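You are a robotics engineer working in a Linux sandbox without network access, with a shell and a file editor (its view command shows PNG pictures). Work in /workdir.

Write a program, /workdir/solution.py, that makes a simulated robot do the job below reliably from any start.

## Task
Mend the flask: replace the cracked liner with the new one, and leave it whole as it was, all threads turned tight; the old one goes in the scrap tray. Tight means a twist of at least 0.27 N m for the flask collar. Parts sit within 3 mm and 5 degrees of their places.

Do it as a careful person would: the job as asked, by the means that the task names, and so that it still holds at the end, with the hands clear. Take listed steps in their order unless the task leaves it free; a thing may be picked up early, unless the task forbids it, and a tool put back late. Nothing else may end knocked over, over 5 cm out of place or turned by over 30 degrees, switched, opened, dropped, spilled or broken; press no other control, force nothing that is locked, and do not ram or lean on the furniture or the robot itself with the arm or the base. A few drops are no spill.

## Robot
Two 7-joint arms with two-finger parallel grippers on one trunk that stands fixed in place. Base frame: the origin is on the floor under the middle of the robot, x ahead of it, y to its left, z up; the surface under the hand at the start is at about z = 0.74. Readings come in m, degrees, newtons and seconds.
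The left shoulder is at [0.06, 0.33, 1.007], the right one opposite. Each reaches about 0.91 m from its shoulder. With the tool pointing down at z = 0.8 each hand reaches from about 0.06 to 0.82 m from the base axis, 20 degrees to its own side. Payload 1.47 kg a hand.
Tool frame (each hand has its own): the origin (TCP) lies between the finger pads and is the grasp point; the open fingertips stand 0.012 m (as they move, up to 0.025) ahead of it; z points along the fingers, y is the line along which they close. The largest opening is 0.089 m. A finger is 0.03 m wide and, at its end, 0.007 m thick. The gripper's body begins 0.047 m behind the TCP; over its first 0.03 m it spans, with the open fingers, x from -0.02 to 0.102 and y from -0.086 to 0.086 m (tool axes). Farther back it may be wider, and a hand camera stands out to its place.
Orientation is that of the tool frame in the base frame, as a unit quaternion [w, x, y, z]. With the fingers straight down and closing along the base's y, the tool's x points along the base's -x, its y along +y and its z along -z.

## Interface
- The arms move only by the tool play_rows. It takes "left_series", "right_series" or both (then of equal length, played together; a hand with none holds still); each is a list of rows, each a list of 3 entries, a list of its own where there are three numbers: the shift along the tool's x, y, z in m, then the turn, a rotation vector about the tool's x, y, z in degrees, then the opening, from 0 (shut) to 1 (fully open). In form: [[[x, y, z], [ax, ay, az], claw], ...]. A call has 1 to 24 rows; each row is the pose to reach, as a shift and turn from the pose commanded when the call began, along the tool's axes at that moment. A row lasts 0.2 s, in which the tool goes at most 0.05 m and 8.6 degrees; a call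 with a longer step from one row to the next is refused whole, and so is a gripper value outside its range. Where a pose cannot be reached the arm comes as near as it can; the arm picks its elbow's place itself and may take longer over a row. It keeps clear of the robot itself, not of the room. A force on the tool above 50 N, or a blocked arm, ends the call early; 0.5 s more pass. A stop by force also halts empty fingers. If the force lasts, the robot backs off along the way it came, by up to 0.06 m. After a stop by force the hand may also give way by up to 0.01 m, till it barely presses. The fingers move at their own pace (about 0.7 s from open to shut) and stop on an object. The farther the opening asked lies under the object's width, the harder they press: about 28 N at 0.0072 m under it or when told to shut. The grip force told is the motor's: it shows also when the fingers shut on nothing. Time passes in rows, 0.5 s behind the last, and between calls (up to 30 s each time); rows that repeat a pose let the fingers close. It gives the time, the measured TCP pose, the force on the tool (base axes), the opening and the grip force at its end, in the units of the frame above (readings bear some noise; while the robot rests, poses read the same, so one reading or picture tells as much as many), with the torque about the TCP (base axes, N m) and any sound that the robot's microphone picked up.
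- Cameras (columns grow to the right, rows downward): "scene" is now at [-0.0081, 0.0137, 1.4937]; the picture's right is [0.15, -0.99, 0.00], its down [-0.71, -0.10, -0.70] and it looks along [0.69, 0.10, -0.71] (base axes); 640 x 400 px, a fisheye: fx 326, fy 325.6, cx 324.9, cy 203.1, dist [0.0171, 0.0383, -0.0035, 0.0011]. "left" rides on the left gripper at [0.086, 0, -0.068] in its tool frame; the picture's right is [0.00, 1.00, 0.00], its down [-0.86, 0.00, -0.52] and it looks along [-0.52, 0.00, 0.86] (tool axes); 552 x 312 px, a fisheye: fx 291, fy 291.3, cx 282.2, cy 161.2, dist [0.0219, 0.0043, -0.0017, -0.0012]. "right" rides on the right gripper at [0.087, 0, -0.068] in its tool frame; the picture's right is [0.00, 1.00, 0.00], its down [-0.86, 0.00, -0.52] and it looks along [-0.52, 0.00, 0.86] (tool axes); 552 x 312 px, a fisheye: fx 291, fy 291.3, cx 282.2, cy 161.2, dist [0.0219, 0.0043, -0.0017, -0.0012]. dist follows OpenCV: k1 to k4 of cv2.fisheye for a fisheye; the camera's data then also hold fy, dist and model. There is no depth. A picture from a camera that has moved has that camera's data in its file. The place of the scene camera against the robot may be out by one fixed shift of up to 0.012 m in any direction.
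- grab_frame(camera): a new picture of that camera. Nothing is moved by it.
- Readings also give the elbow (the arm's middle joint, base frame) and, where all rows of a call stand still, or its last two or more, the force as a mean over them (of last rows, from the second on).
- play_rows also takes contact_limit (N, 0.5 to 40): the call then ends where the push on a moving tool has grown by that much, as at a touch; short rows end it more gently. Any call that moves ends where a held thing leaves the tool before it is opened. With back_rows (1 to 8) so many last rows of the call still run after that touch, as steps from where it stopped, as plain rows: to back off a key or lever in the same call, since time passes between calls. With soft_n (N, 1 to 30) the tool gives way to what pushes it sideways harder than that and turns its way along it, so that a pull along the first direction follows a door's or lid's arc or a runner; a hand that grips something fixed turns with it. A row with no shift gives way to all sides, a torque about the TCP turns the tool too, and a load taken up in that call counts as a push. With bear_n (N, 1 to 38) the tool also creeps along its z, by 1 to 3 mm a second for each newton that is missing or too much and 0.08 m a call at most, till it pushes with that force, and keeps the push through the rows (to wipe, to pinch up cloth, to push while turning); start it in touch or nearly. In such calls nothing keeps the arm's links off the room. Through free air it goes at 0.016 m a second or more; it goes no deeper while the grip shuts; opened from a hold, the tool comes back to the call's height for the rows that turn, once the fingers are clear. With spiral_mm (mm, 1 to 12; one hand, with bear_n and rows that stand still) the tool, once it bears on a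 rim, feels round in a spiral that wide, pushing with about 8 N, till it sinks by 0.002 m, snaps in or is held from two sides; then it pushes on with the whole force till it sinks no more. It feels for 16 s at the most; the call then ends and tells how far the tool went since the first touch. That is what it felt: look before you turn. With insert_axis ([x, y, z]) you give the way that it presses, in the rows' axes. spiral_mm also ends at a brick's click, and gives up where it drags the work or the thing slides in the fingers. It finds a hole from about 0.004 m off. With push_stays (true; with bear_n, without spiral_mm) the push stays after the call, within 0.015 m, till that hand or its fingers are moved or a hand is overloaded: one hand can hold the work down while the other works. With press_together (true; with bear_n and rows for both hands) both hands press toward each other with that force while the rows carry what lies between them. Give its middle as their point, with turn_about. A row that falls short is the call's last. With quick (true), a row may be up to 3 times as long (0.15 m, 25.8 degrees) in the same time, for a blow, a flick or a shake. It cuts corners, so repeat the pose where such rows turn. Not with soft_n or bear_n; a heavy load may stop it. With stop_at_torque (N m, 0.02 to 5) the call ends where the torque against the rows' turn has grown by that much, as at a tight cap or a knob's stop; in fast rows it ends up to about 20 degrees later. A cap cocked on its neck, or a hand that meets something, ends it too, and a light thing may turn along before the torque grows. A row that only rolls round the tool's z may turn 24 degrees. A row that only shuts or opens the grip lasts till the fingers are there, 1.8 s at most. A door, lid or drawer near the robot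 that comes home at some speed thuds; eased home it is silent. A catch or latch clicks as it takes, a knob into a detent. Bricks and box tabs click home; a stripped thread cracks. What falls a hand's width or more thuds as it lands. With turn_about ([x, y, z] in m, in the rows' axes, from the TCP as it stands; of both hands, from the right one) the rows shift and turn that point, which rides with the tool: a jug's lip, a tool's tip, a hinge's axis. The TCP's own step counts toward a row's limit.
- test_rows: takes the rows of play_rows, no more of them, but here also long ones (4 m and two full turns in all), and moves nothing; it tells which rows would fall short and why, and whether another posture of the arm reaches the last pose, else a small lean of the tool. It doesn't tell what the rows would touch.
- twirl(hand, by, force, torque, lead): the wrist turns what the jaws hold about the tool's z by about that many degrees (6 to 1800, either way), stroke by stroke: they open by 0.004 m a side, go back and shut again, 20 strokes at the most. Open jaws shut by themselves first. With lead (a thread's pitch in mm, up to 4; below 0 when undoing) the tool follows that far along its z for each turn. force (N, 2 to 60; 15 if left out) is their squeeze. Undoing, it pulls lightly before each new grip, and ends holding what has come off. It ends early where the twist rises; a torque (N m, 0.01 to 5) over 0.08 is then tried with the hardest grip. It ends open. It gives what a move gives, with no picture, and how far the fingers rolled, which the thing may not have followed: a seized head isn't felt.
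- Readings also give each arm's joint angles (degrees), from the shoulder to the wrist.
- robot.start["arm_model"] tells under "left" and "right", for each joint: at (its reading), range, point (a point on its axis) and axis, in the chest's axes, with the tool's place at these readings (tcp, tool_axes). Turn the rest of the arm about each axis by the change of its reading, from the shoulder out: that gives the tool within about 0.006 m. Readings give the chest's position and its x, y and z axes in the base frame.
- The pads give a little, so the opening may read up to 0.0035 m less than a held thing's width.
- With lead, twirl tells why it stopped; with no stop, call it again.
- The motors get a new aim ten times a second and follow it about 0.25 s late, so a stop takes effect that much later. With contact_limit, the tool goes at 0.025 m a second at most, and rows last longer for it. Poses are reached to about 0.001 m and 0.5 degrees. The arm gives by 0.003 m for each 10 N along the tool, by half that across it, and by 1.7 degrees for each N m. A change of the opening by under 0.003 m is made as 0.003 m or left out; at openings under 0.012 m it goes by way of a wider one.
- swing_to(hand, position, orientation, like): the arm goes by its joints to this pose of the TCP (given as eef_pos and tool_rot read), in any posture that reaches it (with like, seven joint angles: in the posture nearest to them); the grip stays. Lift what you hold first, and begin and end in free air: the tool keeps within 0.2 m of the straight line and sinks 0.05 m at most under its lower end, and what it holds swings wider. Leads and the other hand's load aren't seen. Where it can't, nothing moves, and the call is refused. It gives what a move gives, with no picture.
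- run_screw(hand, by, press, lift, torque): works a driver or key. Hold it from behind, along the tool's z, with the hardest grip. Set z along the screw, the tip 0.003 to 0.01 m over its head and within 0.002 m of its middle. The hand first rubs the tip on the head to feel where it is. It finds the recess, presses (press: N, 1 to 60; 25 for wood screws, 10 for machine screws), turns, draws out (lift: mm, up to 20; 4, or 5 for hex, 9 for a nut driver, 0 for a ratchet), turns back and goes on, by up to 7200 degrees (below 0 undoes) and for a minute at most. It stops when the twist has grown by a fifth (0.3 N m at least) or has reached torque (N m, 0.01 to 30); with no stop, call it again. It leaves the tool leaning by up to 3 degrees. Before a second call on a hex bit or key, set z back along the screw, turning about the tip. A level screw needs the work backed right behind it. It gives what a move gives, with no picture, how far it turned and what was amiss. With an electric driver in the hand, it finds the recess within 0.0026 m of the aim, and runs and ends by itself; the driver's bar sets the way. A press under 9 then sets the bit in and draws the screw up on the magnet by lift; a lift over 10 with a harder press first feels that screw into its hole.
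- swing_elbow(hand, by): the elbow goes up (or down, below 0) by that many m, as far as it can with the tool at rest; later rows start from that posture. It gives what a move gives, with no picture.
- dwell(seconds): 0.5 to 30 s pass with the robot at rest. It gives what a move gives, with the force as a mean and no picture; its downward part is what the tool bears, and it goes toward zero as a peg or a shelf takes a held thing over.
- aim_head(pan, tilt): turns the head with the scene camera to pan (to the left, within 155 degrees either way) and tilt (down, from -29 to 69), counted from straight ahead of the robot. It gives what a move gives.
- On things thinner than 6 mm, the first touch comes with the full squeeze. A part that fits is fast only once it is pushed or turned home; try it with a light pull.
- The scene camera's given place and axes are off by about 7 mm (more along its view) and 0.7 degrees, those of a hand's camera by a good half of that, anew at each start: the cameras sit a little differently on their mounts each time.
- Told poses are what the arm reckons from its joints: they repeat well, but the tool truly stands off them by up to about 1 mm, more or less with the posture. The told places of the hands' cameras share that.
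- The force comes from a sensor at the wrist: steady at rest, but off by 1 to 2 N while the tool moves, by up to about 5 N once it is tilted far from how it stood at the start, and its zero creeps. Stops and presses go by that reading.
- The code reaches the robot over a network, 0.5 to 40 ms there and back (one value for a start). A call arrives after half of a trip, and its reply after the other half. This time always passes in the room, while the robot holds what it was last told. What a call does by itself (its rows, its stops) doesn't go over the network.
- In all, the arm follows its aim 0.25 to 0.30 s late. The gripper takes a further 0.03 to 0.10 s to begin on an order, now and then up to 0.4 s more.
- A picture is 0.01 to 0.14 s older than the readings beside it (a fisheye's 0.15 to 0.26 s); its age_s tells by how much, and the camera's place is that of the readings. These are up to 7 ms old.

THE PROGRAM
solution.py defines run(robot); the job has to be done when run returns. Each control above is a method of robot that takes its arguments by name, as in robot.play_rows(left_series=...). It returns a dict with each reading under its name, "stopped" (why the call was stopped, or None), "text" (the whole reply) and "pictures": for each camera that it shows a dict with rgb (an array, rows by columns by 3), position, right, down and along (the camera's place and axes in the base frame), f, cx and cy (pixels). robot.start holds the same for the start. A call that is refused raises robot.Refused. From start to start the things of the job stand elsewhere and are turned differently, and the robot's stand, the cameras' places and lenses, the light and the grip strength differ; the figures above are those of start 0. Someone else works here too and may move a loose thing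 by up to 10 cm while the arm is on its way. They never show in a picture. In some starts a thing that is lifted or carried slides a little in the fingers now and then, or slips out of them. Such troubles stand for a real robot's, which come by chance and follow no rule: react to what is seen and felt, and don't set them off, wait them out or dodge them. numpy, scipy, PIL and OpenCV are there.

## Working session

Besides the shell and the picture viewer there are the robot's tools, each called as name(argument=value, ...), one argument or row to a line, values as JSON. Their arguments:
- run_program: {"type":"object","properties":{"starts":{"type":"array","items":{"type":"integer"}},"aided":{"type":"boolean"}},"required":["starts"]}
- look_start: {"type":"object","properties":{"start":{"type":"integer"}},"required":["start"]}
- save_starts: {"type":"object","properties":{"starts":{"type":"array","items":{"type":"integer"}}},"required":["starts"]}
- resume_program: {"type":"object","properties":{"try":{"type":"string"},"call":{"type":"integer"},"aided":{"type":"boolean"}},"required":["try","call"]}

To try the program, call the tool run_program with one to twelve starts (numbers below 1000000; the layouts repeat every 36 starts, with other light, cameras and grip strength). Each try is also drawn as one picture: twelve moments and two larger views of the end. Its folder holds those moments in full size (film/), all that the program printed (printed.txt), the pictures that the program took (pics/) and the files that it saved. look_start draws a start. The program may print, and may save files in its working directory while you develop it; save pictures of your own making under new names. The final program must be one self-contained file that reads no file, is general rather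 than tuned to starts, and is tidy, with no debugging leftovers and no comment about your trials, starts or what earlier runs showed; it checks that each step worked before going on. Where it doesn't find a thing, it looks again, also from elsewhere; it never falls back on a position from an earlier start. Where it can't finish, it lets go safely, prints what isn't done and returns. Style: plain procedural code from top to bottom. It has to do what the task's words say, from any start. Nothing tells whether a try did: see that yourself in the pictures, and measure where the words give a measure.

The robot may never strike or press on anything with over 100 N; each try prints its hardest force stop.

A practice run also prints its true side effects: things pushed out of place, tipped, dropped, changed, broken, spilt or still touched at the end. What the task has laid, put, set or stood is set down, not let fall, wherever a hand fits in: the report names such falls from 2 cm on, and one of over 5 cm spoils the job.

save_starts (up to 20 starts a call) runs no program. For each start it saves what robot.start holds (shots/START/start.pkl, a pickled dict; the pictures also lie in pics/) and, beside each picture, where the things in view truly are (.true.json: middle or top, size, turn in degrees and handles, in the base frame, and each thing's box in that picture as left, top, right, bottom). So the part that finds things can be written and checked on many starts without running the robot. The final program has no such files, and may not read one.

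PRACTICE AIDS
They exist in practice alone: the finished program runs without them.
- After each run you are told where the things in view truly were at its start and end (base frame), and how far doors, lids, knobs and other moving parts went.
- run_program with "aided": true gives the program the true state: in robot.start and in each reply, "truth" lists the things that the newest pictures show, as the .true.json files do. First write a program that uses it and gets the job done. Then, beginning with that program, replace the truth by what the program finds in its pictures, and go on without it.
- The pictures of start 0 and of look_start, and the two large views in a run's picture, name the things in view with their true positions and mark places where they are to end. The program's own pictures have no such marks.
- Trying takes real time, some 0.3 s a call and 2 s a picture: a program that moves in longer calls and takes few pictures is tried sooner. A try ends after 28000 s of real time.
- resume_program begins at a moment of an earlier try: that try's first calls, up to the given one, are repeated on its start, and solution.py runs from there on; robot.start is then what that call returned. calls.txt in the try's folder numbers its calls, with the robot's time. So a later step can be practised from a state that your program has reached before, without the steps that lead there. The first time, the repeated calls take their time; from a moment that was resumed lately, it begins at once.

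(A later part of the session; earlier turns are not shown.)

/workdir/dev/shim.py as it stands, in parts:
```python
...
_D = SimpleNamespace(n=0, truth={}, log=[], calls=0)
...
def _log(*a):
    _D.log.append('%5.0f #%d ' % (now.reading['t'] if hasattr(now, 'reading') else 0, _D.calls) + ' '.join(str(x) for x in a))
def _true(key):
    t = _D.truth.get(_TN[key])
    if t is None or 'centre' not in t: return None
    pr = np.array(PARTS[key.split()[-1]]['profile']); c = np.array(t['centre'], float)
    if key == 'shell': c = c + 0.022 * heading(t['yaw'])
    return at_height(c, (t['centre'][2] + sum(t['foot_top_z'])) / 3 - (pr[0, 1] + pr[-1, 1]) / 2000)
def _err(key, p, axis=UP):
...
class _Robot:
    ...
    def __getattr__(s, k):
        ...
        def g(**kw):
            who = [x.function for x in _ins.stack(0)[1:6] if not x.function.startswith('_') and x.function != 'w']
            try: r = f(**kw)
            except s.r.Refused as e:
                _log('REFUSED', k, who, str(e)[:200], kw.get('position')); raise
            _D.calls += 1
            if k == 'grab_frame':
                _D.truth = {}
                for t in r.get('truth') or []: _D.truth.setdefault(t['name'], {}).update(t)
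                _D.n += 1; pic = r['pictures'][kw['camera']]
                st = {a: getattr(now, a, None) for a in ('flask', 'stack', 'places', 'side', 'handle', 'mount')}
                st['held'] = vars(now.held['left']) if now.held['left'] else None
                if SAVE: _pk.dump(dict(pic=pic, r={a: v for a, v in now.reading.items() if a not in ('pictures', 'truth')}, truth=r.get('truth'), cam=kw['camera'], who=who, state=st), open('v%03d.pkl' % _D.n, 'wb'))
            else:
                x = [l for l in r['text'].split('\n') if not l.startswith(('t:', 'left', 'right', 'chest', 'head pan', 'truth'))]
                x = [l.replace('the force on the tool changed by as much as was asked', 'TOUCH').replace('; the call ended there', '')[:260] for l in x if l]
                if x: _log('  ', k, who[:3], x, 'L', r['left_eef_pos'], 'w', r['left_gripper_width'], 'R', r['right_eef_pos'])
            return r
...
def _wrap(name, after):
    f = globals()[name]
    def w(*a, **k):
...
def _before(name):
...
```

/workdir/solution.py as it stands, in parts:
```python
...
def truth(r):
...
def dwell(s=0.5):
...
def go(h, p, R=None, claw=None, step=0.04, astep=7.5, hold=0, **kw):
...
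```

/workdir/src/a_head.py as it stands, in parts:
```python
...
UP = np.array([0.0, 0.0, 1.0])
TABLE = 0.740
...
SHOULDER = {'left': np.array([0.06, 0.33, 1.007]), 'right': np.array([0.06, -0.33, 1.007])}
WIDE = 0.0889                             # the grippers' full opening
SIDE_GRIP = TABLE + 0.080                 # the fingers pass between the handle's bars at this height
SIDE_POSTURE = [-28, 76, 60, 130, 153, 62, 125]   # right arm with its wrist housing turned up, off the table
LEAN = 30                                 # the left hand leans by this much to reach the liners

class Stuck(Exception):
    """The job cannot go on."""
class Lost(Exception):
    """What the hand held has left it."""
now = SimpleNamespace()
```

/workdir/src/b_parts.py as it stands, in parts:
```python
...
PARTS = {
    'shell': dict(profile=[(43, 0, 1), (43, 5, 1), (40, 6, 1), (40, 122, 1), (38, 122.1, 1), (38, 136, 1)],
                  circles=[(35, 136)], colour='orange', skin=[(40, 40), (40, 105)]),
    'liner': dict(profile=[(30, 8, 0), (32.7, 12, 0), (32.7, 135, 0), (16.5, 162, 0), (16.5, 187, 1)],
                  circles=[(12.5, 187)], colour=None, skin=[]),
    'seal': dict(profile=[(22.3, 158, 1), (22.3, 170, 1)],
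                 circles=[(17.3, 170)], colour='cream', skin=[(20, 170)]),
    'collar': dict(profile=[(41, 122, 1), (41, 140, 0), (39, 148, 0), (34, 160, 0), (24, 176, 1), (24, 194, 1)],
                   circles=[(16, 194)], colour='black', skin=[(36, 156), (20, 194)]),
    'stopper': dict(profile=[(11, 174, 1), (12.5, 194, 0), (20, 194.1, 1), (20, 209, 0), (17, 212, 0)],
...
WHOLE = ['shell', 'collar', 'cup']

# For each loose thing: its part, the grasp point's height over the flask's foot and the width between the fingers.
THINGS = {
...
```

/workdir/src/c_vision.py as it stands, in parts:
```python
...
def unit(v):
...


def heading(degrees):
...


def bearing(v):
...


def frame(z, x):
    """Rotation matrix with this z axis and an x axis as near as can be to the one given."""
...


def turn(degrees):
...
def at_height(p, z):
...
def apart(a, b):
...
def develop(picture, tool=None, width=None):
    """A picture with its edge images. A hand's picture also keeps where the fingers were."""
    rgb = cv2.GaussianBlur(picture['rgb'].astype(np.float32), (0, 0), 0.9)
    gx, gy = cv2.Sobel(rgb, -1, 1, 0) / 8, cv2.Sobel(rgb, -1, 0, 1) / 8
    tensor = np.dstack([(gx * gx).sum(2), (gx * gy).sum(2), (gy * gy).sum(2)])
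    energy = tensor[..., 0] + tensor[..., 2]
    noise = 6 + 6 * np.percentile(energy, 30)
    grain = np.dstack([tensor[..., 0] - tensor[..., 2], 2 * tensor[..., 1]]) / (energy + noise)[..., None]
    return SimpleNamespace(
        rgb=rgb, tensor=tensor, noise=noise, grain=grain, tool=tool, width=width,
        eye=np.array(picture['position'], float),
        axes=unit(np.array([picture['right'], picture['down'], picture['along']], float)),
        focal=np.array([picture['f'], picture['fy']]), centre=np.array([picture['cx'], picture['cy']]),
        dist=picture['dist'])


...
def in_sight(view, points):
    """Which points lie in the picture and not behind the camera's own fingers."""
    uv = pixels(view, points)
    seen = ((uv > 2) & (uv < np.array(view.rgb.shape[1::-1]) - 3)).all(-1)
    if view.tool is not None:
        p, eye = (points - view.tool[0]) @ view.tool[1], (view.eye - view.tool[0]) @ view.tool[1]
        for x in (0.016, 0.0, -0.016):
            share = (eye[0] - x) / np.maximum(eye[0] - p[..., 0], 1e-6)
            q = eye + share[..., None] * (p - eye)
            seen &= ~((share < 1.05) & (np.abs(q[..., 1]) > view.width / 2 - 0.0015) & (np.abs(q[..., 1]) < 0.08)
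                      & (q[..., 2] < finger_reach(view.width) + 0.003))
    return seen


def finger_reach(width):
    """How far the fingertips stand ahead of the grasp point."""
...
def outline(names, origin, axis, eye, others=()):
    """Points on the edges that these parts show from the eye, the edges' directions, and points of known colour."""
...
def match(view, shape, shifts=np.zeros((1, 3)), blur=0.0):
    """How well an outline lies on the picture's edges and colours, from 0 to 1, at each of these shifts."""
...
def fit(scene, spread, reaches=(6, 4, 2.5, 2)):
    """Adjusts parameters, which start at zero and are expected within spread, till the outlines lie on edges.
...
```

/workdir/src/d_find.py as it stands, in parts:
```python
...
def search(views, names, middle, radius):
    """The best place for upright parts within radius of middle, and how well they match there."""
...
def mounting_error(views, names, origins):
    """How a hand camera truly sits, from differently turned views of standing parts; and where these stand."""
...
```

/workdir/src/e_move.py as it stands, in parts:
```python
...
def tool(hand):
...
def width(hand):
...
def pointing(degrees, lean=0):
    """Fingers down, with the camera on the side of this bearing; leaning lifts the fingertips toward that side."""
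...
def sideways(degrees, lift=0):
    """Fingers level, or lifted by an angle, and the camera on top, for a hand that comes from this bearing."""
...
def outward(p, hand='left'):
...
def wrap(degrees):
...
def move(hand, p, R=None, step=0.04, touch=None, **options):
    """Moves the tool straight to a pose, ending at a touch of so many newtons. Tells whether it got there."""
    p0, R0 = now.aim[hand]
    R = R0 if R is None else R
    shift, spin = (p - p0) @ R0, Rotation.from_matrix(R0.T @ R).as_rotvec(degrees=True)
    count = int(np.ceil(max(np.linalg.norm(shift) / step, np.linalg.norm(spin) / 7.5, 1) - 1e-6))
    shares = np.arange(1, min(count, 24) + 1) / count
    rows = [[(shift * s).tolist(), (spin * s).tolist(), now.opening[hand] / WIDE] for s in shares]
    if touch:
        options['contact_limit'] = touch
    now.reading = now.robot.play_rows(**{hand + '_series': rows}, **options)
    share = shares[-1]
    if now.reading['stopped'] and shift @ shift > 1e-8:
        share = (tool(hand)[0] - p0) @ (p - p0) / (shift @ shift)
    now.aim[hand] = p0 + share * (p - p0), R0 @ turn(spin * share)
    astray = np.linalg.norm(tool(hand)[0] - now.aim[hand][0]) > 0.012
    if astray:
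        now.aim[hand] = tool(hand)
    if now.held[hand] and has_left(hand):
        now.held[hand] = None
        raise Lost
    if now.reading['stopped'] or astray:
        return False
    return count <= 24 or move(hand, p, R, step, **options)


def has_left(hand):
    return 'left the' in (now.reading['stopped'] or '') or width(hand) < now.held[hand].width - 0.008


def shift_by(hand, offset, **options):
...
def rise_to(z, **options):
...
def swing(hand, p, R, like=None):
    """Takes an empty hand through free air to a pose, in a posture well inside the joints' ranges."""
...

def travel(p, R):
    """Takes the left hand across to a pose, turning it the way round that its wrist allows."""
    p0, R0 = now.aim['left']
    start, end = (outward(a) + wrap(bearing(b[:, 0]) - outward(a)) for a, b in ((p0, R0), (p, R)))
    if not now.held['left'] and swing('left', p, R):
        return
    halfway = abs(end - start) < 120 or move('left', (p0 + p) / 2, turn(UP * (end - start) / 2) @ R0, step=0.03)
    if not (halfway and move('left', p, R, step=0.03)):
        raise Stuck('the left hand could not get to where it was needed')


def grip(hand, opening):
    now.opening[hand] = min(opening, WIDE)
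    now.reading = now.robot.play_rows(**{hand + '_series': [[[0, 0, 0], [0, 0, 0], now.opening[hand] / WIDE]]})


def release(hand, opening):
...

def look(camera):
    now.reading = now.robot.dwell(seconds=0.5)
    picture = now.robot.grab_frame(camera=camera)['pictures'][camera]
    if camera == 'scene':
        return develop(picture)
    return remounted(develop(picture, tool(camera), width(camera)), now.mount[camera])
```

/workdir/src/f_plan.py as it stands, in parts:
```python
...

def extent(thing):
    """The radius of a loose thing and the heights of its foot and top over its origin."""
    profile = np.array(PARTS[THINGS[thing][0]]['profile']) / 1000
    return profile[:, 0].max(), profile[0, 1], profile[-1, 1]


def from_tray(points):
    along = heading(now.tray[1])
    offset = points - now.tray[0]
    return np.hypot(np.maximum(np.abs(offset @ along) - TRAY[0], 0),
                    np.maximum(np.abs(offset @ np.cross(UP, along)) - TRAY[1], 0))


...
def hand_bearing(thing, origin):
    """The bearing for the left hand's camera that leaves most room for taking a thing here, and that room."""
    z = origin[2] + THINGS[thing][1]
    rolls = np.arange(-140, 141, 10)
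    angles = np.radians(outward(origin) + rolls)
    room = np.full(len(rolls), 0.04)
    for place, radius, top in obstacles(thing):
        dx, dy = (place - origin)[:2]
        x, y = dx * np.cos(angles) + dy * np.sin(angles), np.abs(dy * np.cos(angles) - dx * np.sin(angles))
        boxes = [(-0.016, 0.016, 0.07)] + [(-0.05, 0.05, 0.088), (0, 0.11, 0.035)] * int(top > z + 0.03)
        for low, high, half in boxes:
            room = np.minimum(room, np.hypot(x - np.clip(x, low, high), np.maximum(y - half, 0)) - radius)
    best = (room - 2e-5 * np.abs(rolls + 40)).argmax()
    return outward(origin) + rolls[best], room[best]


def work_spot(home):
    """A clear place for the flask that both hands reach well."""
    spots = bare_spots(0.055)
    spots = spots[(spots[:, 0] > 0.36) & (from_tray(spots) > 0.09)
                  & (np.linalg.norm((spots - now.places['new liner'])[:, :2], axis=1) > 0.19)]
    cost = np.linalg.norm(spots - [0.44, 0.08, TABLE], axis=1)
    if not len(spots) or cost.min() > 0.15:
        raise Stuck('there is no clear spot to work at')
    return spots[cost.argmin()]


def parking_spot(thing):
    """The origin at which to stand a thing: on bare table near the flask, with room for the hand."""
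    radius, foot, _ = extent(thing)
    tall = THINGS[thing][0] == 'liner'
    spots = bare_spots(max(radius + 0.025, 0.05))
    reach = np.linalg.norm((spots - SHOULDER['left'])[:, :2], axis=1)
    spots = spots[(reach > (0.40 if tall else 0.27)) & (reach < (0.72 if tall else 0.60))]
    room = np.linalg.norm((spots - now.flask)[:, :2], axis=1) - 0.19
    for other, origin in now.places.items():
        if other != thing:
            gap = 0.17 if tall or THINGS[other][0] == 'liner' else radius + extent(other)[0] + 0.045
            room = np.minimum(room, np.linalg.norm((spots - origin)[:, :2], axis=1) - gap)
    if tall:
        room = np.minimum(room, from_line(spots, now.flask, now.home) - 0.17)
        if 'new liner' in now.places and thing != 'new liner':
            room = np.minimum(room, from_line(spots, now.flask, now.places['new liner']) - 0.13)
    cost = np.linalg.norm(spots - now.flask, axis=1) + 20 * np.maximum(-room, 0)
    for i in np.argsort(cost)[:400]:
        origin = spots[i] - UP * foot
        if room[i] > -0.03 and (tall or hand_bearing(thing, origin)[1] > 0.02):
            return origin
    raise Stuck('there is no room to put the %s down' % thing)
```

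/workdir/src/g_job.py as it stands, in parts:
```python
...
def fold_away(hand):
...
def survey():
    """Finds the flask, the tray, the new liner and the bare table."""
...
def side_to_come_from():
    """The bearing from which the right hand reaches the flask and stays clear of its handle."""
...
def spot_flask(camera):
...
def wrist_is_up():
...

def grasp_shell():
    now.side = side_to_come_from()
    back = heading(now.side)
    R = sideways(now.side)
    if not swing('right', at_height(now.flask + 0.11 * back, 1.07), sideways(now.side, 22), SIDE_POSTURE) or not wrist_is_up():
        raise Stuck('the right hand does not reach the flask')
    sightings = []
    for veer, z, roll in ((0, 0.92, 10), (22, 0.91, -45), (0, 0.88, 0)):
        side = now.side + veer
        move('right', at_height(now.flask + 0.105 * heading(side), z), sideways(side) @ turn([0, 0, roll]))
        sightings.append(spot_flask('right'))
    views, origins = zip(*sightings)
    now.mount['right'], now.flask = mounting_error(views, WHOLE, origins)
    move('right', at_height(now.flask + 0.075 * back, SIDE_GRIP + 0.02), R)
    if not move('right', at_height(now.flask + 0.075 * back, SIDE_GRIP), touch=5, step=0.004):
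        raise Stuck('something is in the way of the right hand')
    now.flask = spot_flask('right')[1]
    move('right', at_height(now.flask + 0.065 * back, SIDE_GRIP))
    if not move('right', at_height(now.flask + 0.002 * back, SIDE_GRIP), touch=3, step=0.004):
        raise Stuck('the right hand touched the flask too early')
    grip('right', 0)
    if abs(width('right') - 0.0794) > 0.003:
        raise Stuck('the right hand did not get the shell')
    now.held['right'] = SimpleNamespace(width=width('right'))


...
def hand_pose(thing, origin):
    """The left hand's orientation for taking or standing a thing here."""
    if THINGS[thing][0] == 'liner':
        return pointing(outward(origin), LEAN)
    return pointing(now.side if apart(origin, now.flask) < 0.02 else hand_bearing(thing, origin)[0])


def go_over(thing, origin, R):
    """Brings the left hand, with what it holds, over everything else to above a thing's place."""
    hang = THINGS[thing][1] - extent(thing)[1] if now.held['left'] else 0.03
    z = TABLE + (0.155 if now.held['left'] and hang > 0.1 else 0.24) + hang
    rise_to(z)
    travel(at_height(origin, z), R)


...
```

View /workdir/tmp/m.png

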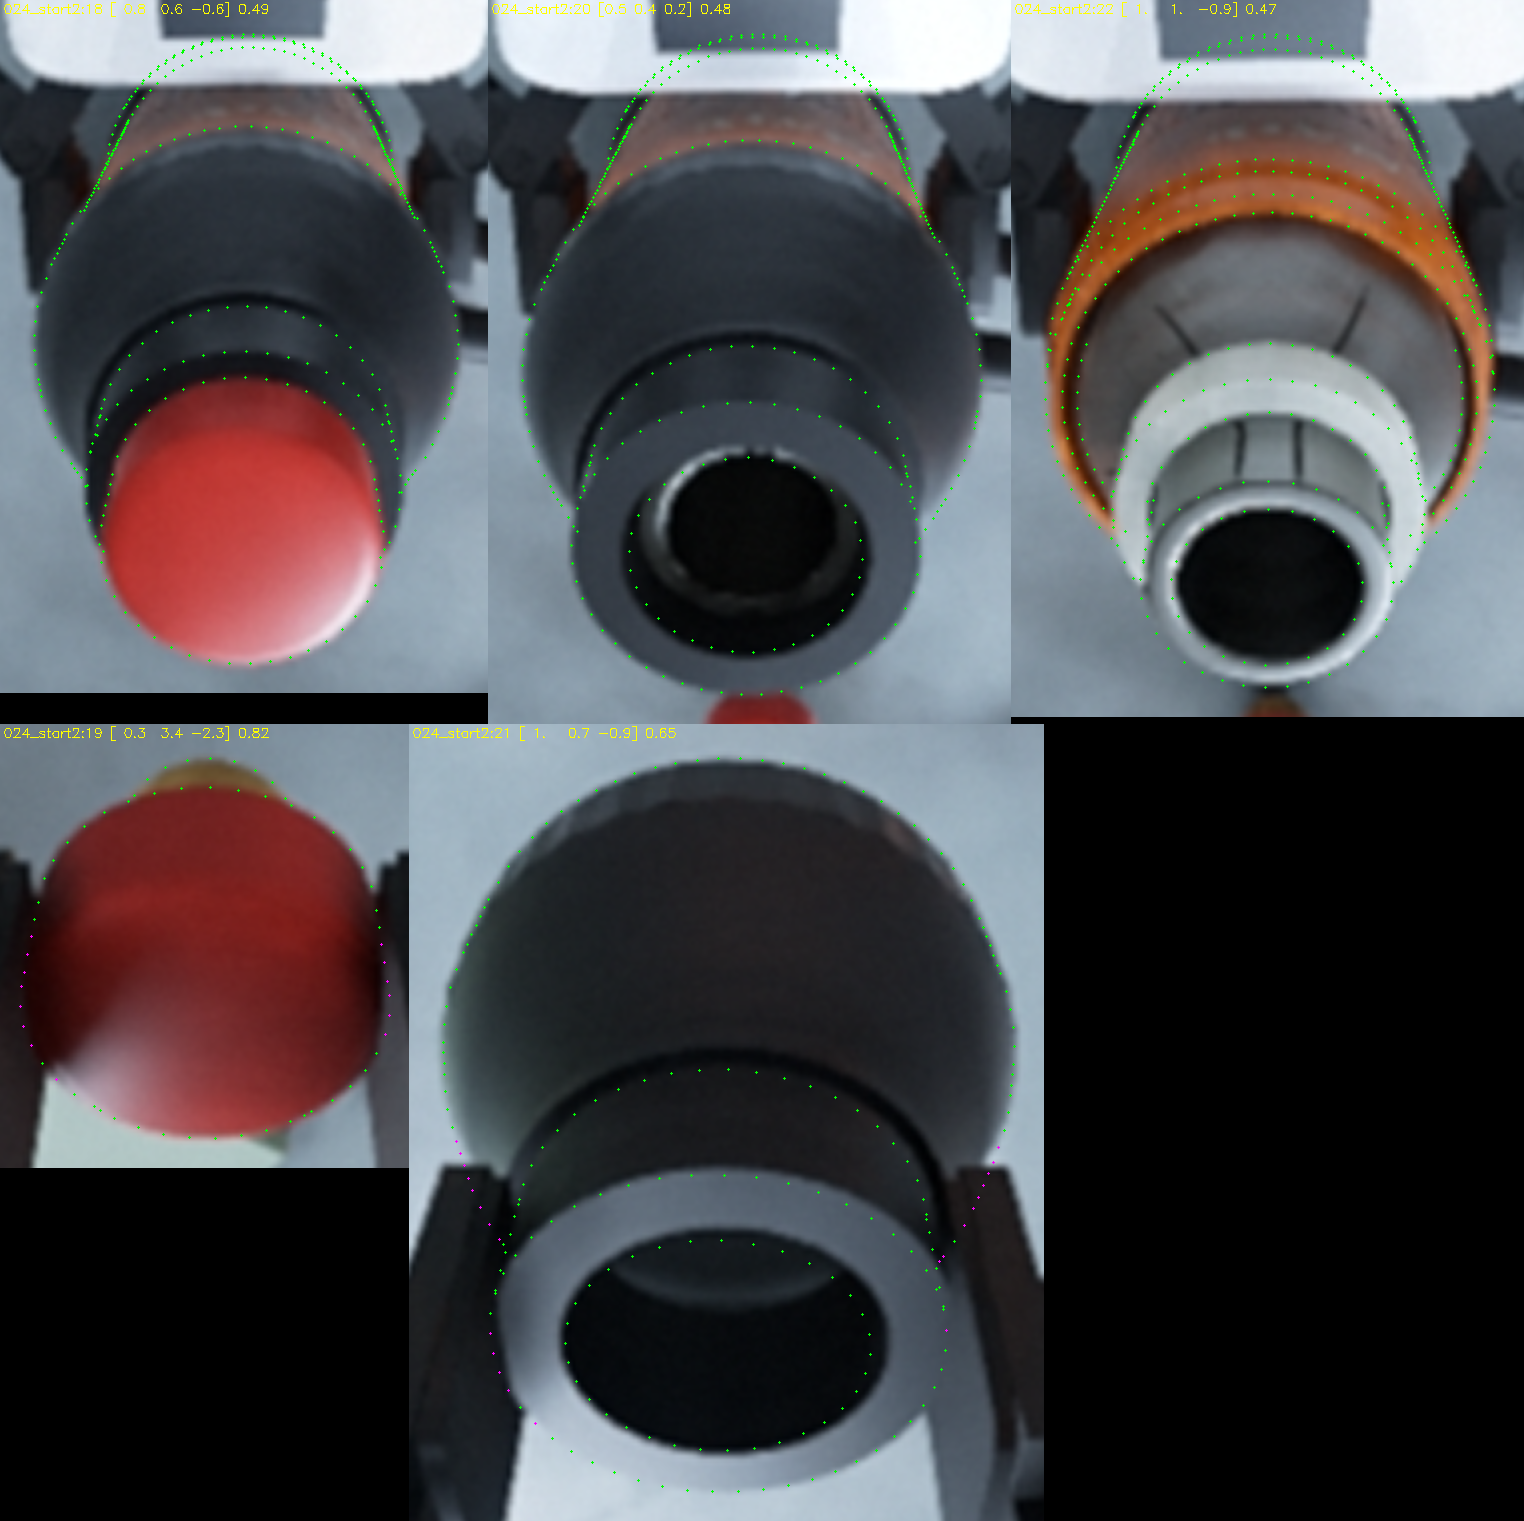

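```bash
cd /workdir; cp -r src tmp/src_v1; python3 - <<'E'
def sub(p, a, b):
    s = open(p).read(); assert a in s, (p, a); open(p, 'w').write(s.replace(a, b))
sub('src/b_parts.py', "(34, 160, 0), (24, 176, 1), (24, 194, 1)],\n                   circles=[(16, 194)]", "(34, 160, 0), (25, 176, 1), (24, 176.1, 0), (24, 194, 1)],\n                   circles=[(17, 194)]")
s = open('src/b_parts.py').read()
s = s[:s.index('# For each loose thing')] + '''# How each part is handled, in m. grip: the grasp point's height over the flask's foot; width: between the fingers;
# entry: how far over its place it first meets the flask; rest: how far over its place it comes to rest unforced;
# span and push: the opening and the force (N) with which the fingertips press on its top.
HANDLING = {
    'cup': SimpleNamespace(grip=0.209, width=0.0558, entry=0.037, rest=0.000, span=0.0, push=8),
    'stopper': SimpleNamespace(grip=0.2205, width=0.0392, entry=0.021, rest=0.007, span=0.0, push=30),
    'collar': SimpleNamespace(grip=0.202, width=0.048, entry=0.066, rest=0.010, span=0.033, push=3),
    'seal': SimpleNamespace(grip=0.1835, width=0.0427, entry=0.030, rest=0.000, span=0.037, push=3),
    'liner': SimpleNamespace(grip=0.191, width=0.0329, entry=0.129, rest=0.000, span=0.022, push=3),
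}


def part_of(thing):
    return thing.split()[-1]


def ways(thing):
    return HANDLING[part_of(thing)]


def extent(thing):
    """The radius of a thing and the heights of its foot and top over its origin."""
    profile = np.array(PARTS[part_of(thing)]['profile']) / 1000
    return profile[:, 0].max(), profile[0, 1], profile[-1, 1]
'''
open('src/b_parts.py', 'w').write(s)
sub('src/c_vision.py', "grain=grain, tool=tool, width=width,", "grain=grain, tool=tool, width=width, floor=0,")
sub('src/c_vision.py', "- 3)).all(-1)\n", "- 3)).all(-1) & (points[..., 2] > view.floor)\n")
s = open('src/f_plan.py').read()
a, b = s.index('def extent'), s.index('def from_tray')
s = s[:a] + s[b:]
s = s.replace("THINGS[thing][1]", "ways(thing).grip").replace("THINGS[thing][0]", "part_of(thing)").replace("THINGS[other][0]", "part_of(other)")
s = s.replace("    best = (room - 2e-5 * np.abs(rolls + 40)).argmax()", "    handy = now.reading['left_joint angles'][6] if now.held['left'] else -90\n    best = (room - 2e-5 * np.abs(rolls - handy)).argmax()")
s = s.replace("""    spots = spots[(spots[:, 0] > 0.36) & (from_tray(spots) > 0.09)
""", """    wrists = spots + 0.15 * unit(at_height(SHOULDER['right'], TABLE) - spots)
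    spots = spots[(spots[:, 0] > 0.36) & (from_tray(spots) > 0.09) & (from_tray(wrists) > 0.07)
""")
open('src/f_plan.py', 'w').write(s)
sub('src/e_move.py', """    if now.held[hand] and has_left(hand):
        now.held[hand] = None
        raise Lost
    if now.reading['stopped'] or astray:
        return False
    return count <= 24 or move(hand, p, R, step, **options)


def has_left(hand):
    return 'left the' in (now.reading['stopped'] or '') or width(hand) < now.held[hand].width - 0.008
""", """    check_hold(hand)
    if now.reading['stopped'] or astray:
        return False
    return count <= 24 or move(hand, p, R, step, **options)


def check_hold(hand):
    held = now.held[hand]
    if held and ('left the' in (now.reading['stopped'] or '') or width(hand) < held.width - 0.008):
        now.held[hand] = None
        raise Lost(held.thing)
""")
s = open('src/e_move.py').read()
a, b = s.index('def travel'), s.index('def grip')
s = s[:a] + '''def travel(p, R):
    """Takes the left hand across to a pose, turning it the way round that its wrist allows."""
    if not now.held['left'] and swing('left', p, R):
        return
    p0, R0 = now.aim['left']
    roll = wrap(bearing(R[:, 0]) - outward(p)) - now.reading['left_joint angles'][6] + outward(p) - outward(p0)
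    roll += wrap(bearing(R[:, 0]) - bearing(R0[:, 0]) - roll)
    halfway = abs(roll) < 120 or move('left', (p0 + p) / 2, turn(UP * roll / 2) @ R0, step=0.03)
    if not (halfway and move('left', p, R, step=0.03)):
        raise Stuck('the left hand could not get to where it was needed')


''' + s[b:]
s = s.replace('''def look(camera):
    now.reading = now.robot.dwell(seconds=0.5)
''', '''def pause():
    now.reading = now.robot.dwell(seconds=0.5)


def load():
    """The weight on the left wrist, up to a constant."""
    pause()
    return -now.reading['left_mean force'][2]


def look(camera):
    pause()
''')
open('src/e_move.py', 'w').write(s)

s = open('src/g_job.py').read()
head = s[:s.index('def grasp_shell')]
open('src/g_job.py', 'w').write(head + '''def reach_for_shell():
    """Brings the open right hand down beside the flask; on the way it learns how its camera sits."""
    now.side = side_to_come_from()
    above = at_height(now.flask + 0.11 * heading(now.side), 1.07)
    if not (swing('right', above, sideways(now.side, 22), SIDE_POSTURE) and wrist_is_up()):
        raise Stuck('the right hand does not reach the flask')
    sightings = []
    for veer, z, roll in ((0, 0.92, 10), (22, 0.91, -45), (0, 0.88, 0)):
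        side = now.side + veer
        move('right', at_height(now.flask + 0.105 * heading(side), z), sideways(side) @ turn([0, 0, roll]))
        sightings.append(spot_flask('right'))
    views, origins = zip(*sightings)
    now.mount['right'], now.flask = mounting_error(views, WHOLE, origins)
    front = at_height(now.flask + 0.075 * heading(now.side), SIDE_GRIP)
    move('right', front + UP * 0.02, sideways(now.side, -DIP))
    if not move('right', front, touch=5, step=0.004):
        raise Stuck('something is in the way of the right hand')
    now.flask = spot_flask('right')[1]
    move('right', at_height(now.flask + 0.065 * heading(now.side), SIDE_GRIP))


def close_on_shell(dip):
    short = 0.002 + 0.0006 * dip
    if not move('right', at_height(now.flask + short * heading(now.side), SIDE_GRIP), sideways(now.side, -dip),
                touch=3, step=0.004):
        raise Stuck('the right hand touched the flask too early')
    grip('right', 0)
    if abs(width('right') - 0.0794) > 0.003:
        raise Stuck('the right hand did not get the shell')
    now.held['right'] = SimpleNamespace(thing='shell', width=width('right'), offset=now.flask - tool('right')[0])


def carry_flask(to, side):
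    """Carries the flask just above the table and sets it down."""
    over_tray = from_tray(np.linspace(now.flask, to, 20)).min() < 0.06
    lift = UP * (0.04 if over_tray else 0.018)
    hand = at_height(to + 0.006 * heading(side), SIDE_GRIP)
    shift_by('right', lift, step=0.01)
    if not move('right', hand + lift, sideways(side, -DIP), step=0.02):
        raise Stuck('the flask could not be carried')
    if move('right', hand - UP * 0.012, step=0.002, touch=3):
        raise Stuck('the flask found no table under it')
    release('right', WIDE)
    now.flask, now.handle, now.side = at_height(to, TABLE), now.handle + side - now.side, side
    now.flask = spot_flask('right')[1]


def set_up_flask():
    reach_for_shell()
    close_on_shell(DIP)
    now.home, now.home_side = now.flask, now.side
    spot = work_spot(now.flask)
    carry_flask(spot, outward(spot, 'right') + 180)
    close_on_shell(0)
    now.stack = ['shell', 'liner', 'seal', 'collar', 'stopper', 'cup']


def put_flask_back():
    release('right', WIDE)
    close_on_shell(DIP)
    carry_flask(now.home, now.home_side)
    move('right', at_height(now.flask + 0.075 * heading(now.side), SIDE_GRIP + 0.003), step=0.01)
    move('right', at_height(now.flask + 0.11 * heading(now.side), 0.90), step=0.02)
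    move('right', at_height(now.flask + 0.11 * heading(now.side), 1.07), sideways(now.side, 22))
    fold_away('right')


def note_flask(origin=None):
    """Keeps the flask's place up to date: from a new measurement, or from how the right hand has given way."""
    held = now.held['right']
    if origin is not None:
        held.offset = origin - tool('right')[0]
    now.flask = at_height(tool('right')[0] + held.offset, TABLE)


def calibrate_left():
    sightings = []
    for roll, z in ((150, 1.02), (60, 1.02), (-30, 1.02), (-120, 1.02), (-120, 1.10), (60, 1.10)):
        travel(at_height(now.flask, z), pointing(outward(now.flask) + roll))
        sightings.append(spot_flask('left'))
    views, origins = zip(*sightings)
    now.mount['left'], origin = mounting_error(views, WHOLE, origins)
    note_flask(origin)


# ---------------------------------------------------------------- the left hand and the loose parts

def hand_pose(thing, origin):
    """The left hand's orientation for taking or standing a thing here."""
    if part_of(thing) == 'liner':
        return pointing(outward(origin), LEAN)
    return pointing(now.side if apart(origin, now.flask) < 0.02 else hand_bearing(thing, origin)[0])


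def go_over(thing, origin, R):
    """Brings the left hand, with what it holds, over everything else to above a thing's place."""
    hang = ways(thing).grip - extent(thing)[1] if now.held['left'] else 0.03
    z = TABLE + (0.155 if hang > 0.1 else 0.24) + hang
    rise_to(z)
    travel(at_height(origin, z), R)


def close_on(thing, origin, R):
    """Lowers the open left hand around a thing and grips it. Tells whether it has it."""
    way = ways(thing)
    move('left', origin + UP * (way.grip + 0.04), R)
    if not move('left', origin + UP * way.grip, touch=3, step=0.004):
        return False
    grip('left', way.width - 0.0037 if thing == 'seal' else 0)
    if abs(width('left') - way.width) > 0.0045:
        grip('left', way.width + 0.025)
        return False
    p, R = tool('left')
    now.held['left'] = SimpleNamespace(thing=thing, width=width('left'), origin=(origin - p) @ R * [1, 0, 1], axis=UP @ R)
    return True


def see_held():
    """Measures how the part sits in the left hand. Gives its origin and axis as they stand now."""
    held = now.held['left']
    names, height = [part_of(held.thing)], ways(held.thing).grip - 0.015
    view = look('left')
    p, R = view.tool
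    level = frame(held.axis, np.array([1.0, 0, 0]))

    def pose(x):
        axis = turn([0, x[3], 0]) @ held.axis
        return p + R @ (held.origin + level @ x[:3] + height * (held.axis - axis)), R @ axis

    def scored(start, spread):
        x = start + fit(lambda d: [(view, names, *pose(start + d), ())], spread, (5, 3, 2))
        return match(view, outline(names, *pose(x), view.eye))[0], x

    shifts = np.mgrid[-14:15, :1, -14:15].reshape(3, -1).T * 0.0012
    slid = []
    for tilt in (-16, -8, 0, 8, 16):
        scores = match(view, outline(names, *pose(np.array([0, 0, 0, tilt])), view.eye), shifts @ (R @ level).T, 1.5)
        slid.append(scored(np.array([*shifts[scores.argmax()], tilt]), [0.004, 0.0005, 0.004, 3]))
    kept, slid = scored(np.zeros(4), [0.003, 0.0005, 1e-5, 0.01]), max(slid, key=lambda r: r[0])
    held.tried = kept, slid
    held.score, x = slid if slid[0] > kept[0] + 0.08 else kept
    origin, axis = pose(x)
    held.origin, held.axis = (origin - p) @ R * [1, 0, 1], axis @ R
    return p + R @ held.origin, axis


def held_origin():
    p, R = tool('left')
    return p + R @ now.held['left'].origin


def line_up(target):
    """Moves the left hand so that the held part stands upright with its origin at the target."""
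    see_held()
    held, R = now.held['left'], now.aim['left'][1]
    R = turn(np.degrees(np.cross(R @ held.axis, UP))) @ R
    return move('left', target - R @ held.origin, R, step=0.01)


def stand(thing, origin):
    """Sets the held thing down with its origin here, by touch, and lets go."""
    R = hand_pose(thing, origin)
    go_over(thing, origin, R)
    move('left', origin + UP * (ways(thing).grip + 0.045), R, step=0.03)
    line_up(origin + UP * 0.012)
    if thing == 'seal':
        shift_by('left', -UP * 0.0115, step=0.002, touch=2)
    elif shift_by('left', -UP * 0.03, step=0.0015, touch=2):
        raise Stuck('the %s found nothing to stand on' % thing)
    now.places[thing] = at_height(held_origin(), origin[2])
    release('left', ways(thing).width + 0.02)
    shift_by('left', UP * 0.06, step=0.02)


def locate(thing):
    """Looks at a standing thing from just above it till the hand is over it."""
    names, height = [part_of(thing)], ways(thing).grip
    for _ in range(4):
        origin = now.places[thing]
        R = hand_pose(thing, origin)
        if apart(now.aim['left'][0], origin) > 0.01:
            go_over(thing, origin, R)
        move('left', origin + UP * (height + 0.06), R)
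        found, score = search([look('left')], names, origin, 0.01)
        if score < 0.3:
            move('left', origin + UP * (height + 0.16), R)
            found, score = search([look('left')], names, origin, 0.13)
        now.places[thing] = found
        if apart(found, origin) < 0.012 and score >= 0.3:
            return found, R
    raise Stuck('the %s was not found' % thing)


def fetch(thing):
    grip('left', ways(thing).width + 0.025)
    for _ in range(3):
        if close_on(thing, *locate(thing)):
            del now.places[thing]
            shift_by('left', UP * 0.02, step=0.005)
            return
        shift_by('left', UP * 0.06)
    raise Stuck('the %s could not be picked up' % thing)


def see_top(names):
    """The origin of these topmost parts of the flask, seen by the left hand from above."""
    view = look('left')
    view.floor = TABLE + 0.115
    note_flask()
    shift = fit(lambda s: [(view, names, now.flask + [*s, 0], UP, now.stack)], [0.002, 0.002], (5, 3, 2))
    return now.flask + [*shift, 0]


# ---------------------------------------------------------------- taking the flask apart

def take_off(thing):
    """Takes the topmost part off the flask and stands it on the table."""
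    way = ways(thing)
    R = hand_pose(thing, now.flask)
    grip('left', way.width + 0.025)
    go_over(thing, now.flask, R)
    move('left', now.flask + UP * (way.grip + 0.05))
    note_flask(see_top(['collar']) if thing == 'collar' else None)
    if not close_on(thing, now.flask, R):
        raise Stuck('the %s could not be gripped' % thing)
    if thing == 'collar':
        unscrew()
    if thing == 'seal':
        ease_seal_off()
    shift_by('left', UP * 0.012, step=0.002)
    shift_by('left', UP * (way.entry - 0.002), step=0.008)
    now.stack.remove(part_of(thing))
    stand(thing, parking_spot(thing))


def unscrew():
    for _ in range(3):
        now.reading = now.robot.twirl(hand='left', by=-1500, force=25, lead=-3)
        now.aim['left'] = tool('left')
        if 'come off' in now.reading['text']:
            return
    raise Stuck('the collar did not come off')


def ease_seal_off():
    """The seal can sit wedged on the liner. Twists and rocks it till the liner's weight no longer hangs on it."""
    empty = load()
    shift_by('left', UP * 0.004, step=0.002)
    p, R = now.aim['left']
    for spin in ([0, 0, 20], [0, 0, -20], [3, 0, 0], [-3, 0, 0], [0, 3, 0], [0, -3, 0]) * 2:
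        if load() < empty + 1:
            return
        Q = R @ turn(spin)
        move('left', p + 0.02 * (R - Q)[:, 2], Q)
        move('left', p, R)
    raise Stuck('the seal did not come off the liner')


# ---------------------------------------------------------------- building it up

def put_on(thing):
    """Fetches a part, lowers it into its place in the flask and makes it fast."""
    way = ways(thing)
    fetch(thing)
    note_flask()
    target = now.neck if thing == 'seal' else now.flask
    go_over(thing, target, hand_pose(thing, now.flask))
    for _ in range(3):
        move('left', at_height(now.aim['left'][0], TABLE + way.grip + way.entry + 0.02), step=0.01)
        if thing == 'seal':
            grip('left', way.width - 0.0002)
        line_up(target + UP * (way.entry + 0.004))
        look('right')
        if lower_in(thing):
            break
    else:
        raise Stuck('the %s did not go in' % thing)
    if thing == 'collar':
        screw_tight()
    release('left', way.width + 0.02)
    now.stack.append(part_of(thing))
    if abs(press_top(thing)) > 0.002:
        raise Stuck('the %s does not sit in its place' % thing)
    move('left', now.flask + UP * (way.grip + 0.05), pointing(now.side), step=0.02)
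    grip('left', 0.07)
    if thing == 'new liner':
        now.neck = see_top(['liner'])
    if thing == 'collar':
        note_flask(see_top(['collar']))


def lower_in(thing):
    """Lowers the lined-up part, feeling round if it meets a rim. Tells whether it went down to its rest."""
    way = ways(thing)

    def sink():
        depth = held_origin()[2] - TABLE - way.rest
        shift_by('left', -UP * (depth + (0 if thing == 'seal' else 0.005)), step=0.003, touch=3)
        return held_origin()[2] - TABLE < way.rest + 0.003

    if sink() or thing == 'seal':
        return True
    down = (-UP @ now.aim['left'][1]).tolist()
    now.reading = now.robot.play_rows(left_series=[[[0, 0, 0], [0, 0, 0], 0]] * 4, bear_n=8, spiral_mm=5, insert_axis=down)
    now.aim['left'] = tool('left')[0], now.aim['left'][1]
    check_hold('left')
    return sink()


def press_top(thing):
    """Presses on a part's top with the fingertips. Gives how far above its proper height it is."""
    way = ways(thing)
    top = now.flask + UP * (extent(thing)[2] + finger_reach(way.span))
    move('left', at_height(now.aim['left'][0], top[2] + 0.02), step=0.01)
    move('left', at_height(now.neck if thing == 'seal' else top, top[2] + 0.02), pointing(now.side))
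    grip('left', way.span)
    if shift_by('left', -UP * 0.025, step=0.002, touch=3):
        return -0.005
    if way.push > 3:
        now.reading = now.robot.play_rows(left_series=[[[0, 0, 0], [0, 0, 0], way.span / WIDE]] * 8, bear_n=way.push)
        now.aim['left'] = tool('left')[0], now.aim['left'][1]
    return tool('left')[0][2] - top[2]


def screw_tight():
    now.held['left'] = None
    for _ in range(3):
        now.reading = now.robot.twirl(hand='left', by=1500, force=25, lead=3, torque=0.42)
        now.aim['left'] = tool('left')
        if 'torque asked' in now.reading['text']:
            return
    raise Stuck('the collar did not get tight')


def scrap_old_liner():
    fetch('old liner')
    middle, degrees, _ = now.tray
    spots = middle + np.linspace(-0.07, 0.07, 15)[:, None] * heading(degrees)
    reach = np.linalg.norm((spots - SHOULDER['left'])[:, :2], axis=1)
    spot = spots[(np.abs(np.linspace(-0.07, 0.07, 15)) + 10 * np.maximum(reach - 0.72, 0)).argmin()]
    z = TABLE + 0.155 + 0.183
    rise_to(z)
    way = np.array([min(now.flask[0] - 0.16, 0.45), now.flask[1], z])
    travel(way, pointing(outward(way), LEAN))
    stand('old liner', at_height(spot, TABLE + 0.004 - 0.008))
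    rise_to(1.08)
    travel(np.array([0.40, 0.40, 1.13]), pointing(0, 31))


def run(robot):
    hands = ('left', 'right')
    now.robot, now.reading = robot, robot.start
    now.aim = {hand: tool(hand) for hand in hands}
    now.opening = {hand: WIDE for hand in hands}
    now.held = {hand: None for hand in hands}
    now.mount = {hand: np.zeros(6) for hand in hands}
    now.places = {}
    try:
        survey()
        set_up_flask()
        calibrate_left()
        for thing in ('cup', 'stopper', 'collar', 'seal', 'old liner'):
            take_off(thing)
        for thing in ('new liner', 'seal', 'collar', 'stopper', 'cup'):
            put_on(thing)
        rise_to(1.1)
        travel(np.array([0.40, 0.50, 1.13]), pointing(0, 31))
        put_flask_back()
        scrap_old_liner()
        print('done')
    except (Stuck, Lost) as trouble:
        print('Not done:', repr(trouble))
''')
sub('src/a_head.py', "LEAN = 30 ", "DIP = 7                                   # the right hand dips by this much to keep its wrist over the tray's rim\nLEAN = 30 ")
E
cat > dev/hooks.py <<'E'
for _n in ('survey', 'set_up_flask', 'calibrate_left', 'take_off', 'put_on', 'put_flask_back', 'scrap_old_liner', 'stand', 'carry_flask'): _before(_n)
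def _h_search(r, views, names, middle, radius):
    key = names[-1]
    if key == 'liner': key = min(('old liner', 'new liner'), key=lambda k: 9 if _true(k) is None else apart(_true(k), r[0]))
    _log('   search v%d' % _D.n, names[-1], len(views), radius, np.round(r[0], 4), 'score %.2f' % r[1], _err(key, r[0]))
_wrap('search', _h_search)
_wrap('mounting_error', lambda r, *a: _log('   mount', np.round(r[0][:3] * 1000, 1), np.round(r[0][3:], 2), r[1], _err('cup', r[1])))
def _h_held(r):
    h = now.held['left']; f = lambda t: '%.2f %s' % (t[0], np.round(t[1] * [1000, 1000, 1000, 1], 1))
    _log('   held v%d' % _D.n, h.thing, 'kept', f(h.tried[0]), 'slid', f(h.tried[1]), 'SLID' * int(h.score != h.tried[0][0]), _err(h.thing, *r))
_wrap('see_held', _h_held)
_wrap('see_top', lambda r, n: _log('   see_top v%d' % _D.n, n, 'shift', np.round((r - now.flask) * 1000, 1), _err('new liner' if n == ['liner'] else n[0], r)))
_wrap('handle_bearing', lambda r, *a: _log('   handle', r, 'true', (_D.truth.get('flask shell', {}).get('yaw', -181) + 180)))
_wrap('find_tray', lambda r, *a: _log('   tray', r))
_wrap('close_on', lambda r, *a: _log('   close_on', r, width('left'), now.reading['left_gripper_force'], np.round(now.reading['left_joint angles']), now.reading['left_force']))
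_wrap('close_on_shell', lambda r, d: _log('   shell', width('right'), round(now.side), np.round(now.reading['right_joint angles'])))
_wrap('put_on', lambda r, t: _log('   placed', t, _err(t, now.flask), 'R', now.reading['right_eef_pos'], now.reading['right_force']))
_wrap('swing', lambda r, h, *a: _log('   swing', r, h, np.round(now.reading[h + '_joint angles'])) if not r else None)
_wrap('load', lambda r: _log('   load', r))
_wrap('lower_in', lambda r, t: _log('   lower_in', r, np.round((held_origin() - now.flask) * 1000, 1)))
_wrap('press_top', lambda r, t: _log('   press_top %.1f' % (r * 1000), now.reading['left_force']))
for _n in ('unscrew', 'screw_tight', 'stand'): _wrap(_n, lambda r, *a: _log('   q', np.round(now.reading['left_joint angles'])))
E
python3 - <<'E'
p='/workdir/dev/shim.py'; s=open(p).read()
s=s.replace(""".replace('; the call ended there', '')[:260]""",""".replace('; the call ended there', '').replace("; the commanded pose now lies on the row's line, as far along as the tool got", '')[:260]""")
open(p,'w').write(s)
E
grep -n THINGS src/*.py; ./build.sh dev; python3 -m pyflakes solution.py 2>/dev/null | head
```

```text
1166 solution.py
```

run_program(
  starts=[2,3,4,6],
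  aided=true,
)

```text
start 2: the program ran to its end; ended at 67 s after 41 calls; force stops 0; side effects: none; picture: runs/029_start2/film.png
truly, at the start (base frame, m): flask shell middle [0.654, 0.138, 0.808], turned -61.0 degrees; new liner middle [0.608, 0.406, 0.838], turned 52.0 degrees; flask cup middle [0.664, 0.118, 0.939], turned -61.0 degrees; flask collar middle [0.664, 0.118, 0.898], turned -61.0 degrees; scrap tray top [0.667, -0.138, 0.744], turned -75.0 degrees; soap bar middle [0.44, -0.26, 0.751], turned -97.0 degrees
truly, at the end (base frame, m): flask shell middle [0.422, 0.096, 0.808], turned -51.0 degrees; new liner middle [0.608, 0.406, 0.838], turned 52.0 degrees; flask cup middle [0.435, 0.08, 0.939], turned -51.0 degrees; flask collar middle [0.435, 0.079, 0.898], turned -51.0 degrees; scrap tray top [0.667, -0.138, 0.744], turned -75.0 degrees; scrap tray middle [0.667, -0.138, 0.755], turned -75.0 degrees; soap bar middle [0.44, -0.26, 0.751], turned -97.0 degrees; flask board middle [0.606, 0.41, 0.754], turned -88.0 degrees
e "solution.py", line 337, in search
    scores = best_views([match(v, outline(names, middle + tile, UP, v.eye), cell, 1.5) for v in views])
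                         ~~~~~^^^^^^^^^^^^^^^^^^^^^^^^^^^^^^^^^^^^^^^^^^^^^^^^^^^^^^^^
  File "solution.py", line 250, in match
    grain = sample(blurred_grain(view, blur), pixels(view, moved))
  File "solution.py", line 149, in sample
    values = cv2.remap(image, flat.reshape(-1, 512, 2), None, cv2.INTER_LINEAR)
cv2.error: OpenCV(4.12.0) /io/opencv/modules/imgproc/src/imgwarp.cpp:1703: error: (-215:Assertion failed) !_map1.empty() in function 'remap'

start 3: the program ran to its end; ended at 65 s after 41 calls; force stops 0; side effects: none; picture: runs/029_start3/film.png
truly, at the start (base frame, m): flask shell middle [0.6, 0.036, 0.808], turned -151.0 degrees; new liner middle [0.687, 0.377, 0.838], turned -154.0 degrees; flask cup middle [0.581, 0.026, 0.939], turned -151.0 degrees; flask collar middle [0.581, 0.026, 0.898], turned -151.0 degrees; scrap tray top [0.577, -0.194, 0.744], turned -97.0 degrees; soap bar middle [0.39, -0.31, 0.751], turned -97.0 degrees
truly, at the end (base frame, m): flask shell middle [0.41, 0.11, 0.808], turned -135.0 degrees; new liner middle [0.687, 0.377, 0.838], turned -154.0 degrees; flask cup middle [0.395, 0.095, 0.939], turned -135.0 degrees; flask collar middle [0.395, 0.095, 0.898], turned -135.0 degrees; scrap tray top [0.577, -0.194, 0.744], turned -97.0 degrees; flask board middle [0.571, 0.344, 0.754], turned -88.0 degrees; scrap tray middle [0.577, -0.194, 0.755], turned -97.0 degrees; soap bar middle [0.39, -0.31, 0.751], turned -97.0 degrees
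e "solution.py", line 337, in search
    scores = best_views([match(v, outline(names, middle + tile, UP, v.eye), cell, 1.5) for v in views])
                         ~~~~~^^^^^^^^^^^^^^^^^^^^^^^^^^^^^^^^^^^^^^^^^^^^^^^^^^^^^^^^
  File "solution.py", line 250, in match
    grain = sample(blurred_grain(view, blur), pixels(view, moved))
  File "solution.py", line 149, in sample
    values = cv2.remap(image, flat.reshape(-1, 512, 2), None, cv2.INTER_LINEAR)
cv2.error: OpenCV(4.12.0) /io/opencv/modules/imgproc/src/imgwarp.cpp:1703: error: (-215:Assertion failed) !_map1.empty() in function 'remap'

start 4: the program ran to its end; ended at 66 s after 41 calls; force stops 0; side effects: none; picture: runs/029_start4/film.png
truly, at the start (base frame, m): flask shell middle [0.629, 0.249, 0.808], turned -126.0 degrees; new liner middle [0.816, 0.528, 0.838], turned -114.0 degrees; flask cup middle [0.616, 0.232, 0.939], turned -126.0 degrees; flask collar middle [0.616, 0.232, 0.898], turned -126.0 degrees; scrap tray top [0.587, 0.036, 0.744], turned -75.0 degrees; soap bar middle [0.49, -0.16, 0.751], turned -97.0 degrees; scrap tray middle [0.587, 0.036, 0.755], turned -75.0 degrees
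truly, at the end (base frame, m): flask shell middle [0.398, 0.141, 0.808], turned -118.0 degrees; new liner middle [0.816, 0.528, 0.838], turned -114.0 degrees; flask cup middle [0.387, 0.121, 0.939], turned -118.0 degrees; flask collar middle [0.388, 0.121, 0.898], turned -118.0 degrees; scrap tray top [0.587, 0.036, 0.744], turned -75.0 degrees; scrap tray middle [0.587, 0.036, 0.755], turned -75.0 degrees; soap bar middle [0.49, -0.16, 0.751], turned -97.0 degrees
e "solution.py", line 337, in search
    scores = best_views([match(v, outline(names, middle + tile, UP, v.eye), cell, 1.5) for v in views])
                         ~~~~~^^^^^^^^^^^^^^^^^^^^^^^^^^^^^^^^^^^^^^^^^^^^^^^^^^^^^^^^
  File "solution.py", line 250, in match
    grain = sample(blurred_grain(view, blur), pixels(view, moved))
  File "solution.py", line 149, in sample
    values = cv2.remap(image, flat.reshape(-1, 512, 2), None, cv2.INTER_LINEAR)
cv2.error: OpenCV(4.12.0) /io/opencv/modules/imgproc/src/imgwarp.cpp:1703: error: (-215:Assertion failed) !_map1.empty() in function 'remap'

start 6: the program ran to its end; ended at 310 s after 140 calls; force stops 0; side effects: wj shell is still touched; picture: runs/029_start6/film.png
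truly, at the start (base frame, m): flask shell middle [0.534, 0.023, 0.808], turned -32.0 degrees; new liner middle [0.669, 0.311, 0.838], turned -155.0 degrees; flask cup middle [0.553, 0.011, 0.939], turned -32.0 degrees; flask collar middle [0.553, 0.011, 0.898], turned -32.0 degrees; scrap tray top [0.568, -0.153, 0.744], turned -77.0 degrees; soap bar middle [0.39, -0.36, 0.751], turned -97.0 degrees; scrap tray middle [0.568, -0.153, 0.755], turned -77.0 degrees
truly, at the end (base frame, m): flask shell middle [0.404, 0.093, 0.808], turned -41.0 degrees; new liner middle [0.669, 0.311, 0.838], turned -155.0 degrees; neck seal middle [0.422, 0.077, 0.925], turned -32.0 degrees; stopper middle [0.612, 0.105, 0.759], turned -32.0 degrees; flask cup middle [0.331, 0.249, 0.763], turned 174.0 degrees; flask collar middle [0.371, 0.382, 0.776], turned 62.0 degrees; cracked liner middle [0.42, 0.079, 0.837], turned -35.0 degrees; scrap tray top [0.568, -0.153, 0.744], turned -77.0 degrees; flask board middle [0.57, 0.255, 0.754], turned -79.0 degrees; scrap tray middle [0.568, -0.153, 0.755], turned -77.0 degrees; soap bar middle [0.39, -0.36, 0.751], turned -97.0 degrees; mate flask leaflet middle [0.875, 0.034, 0.873], turned -97.0 degrees
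Not done: Lost('seal')
```

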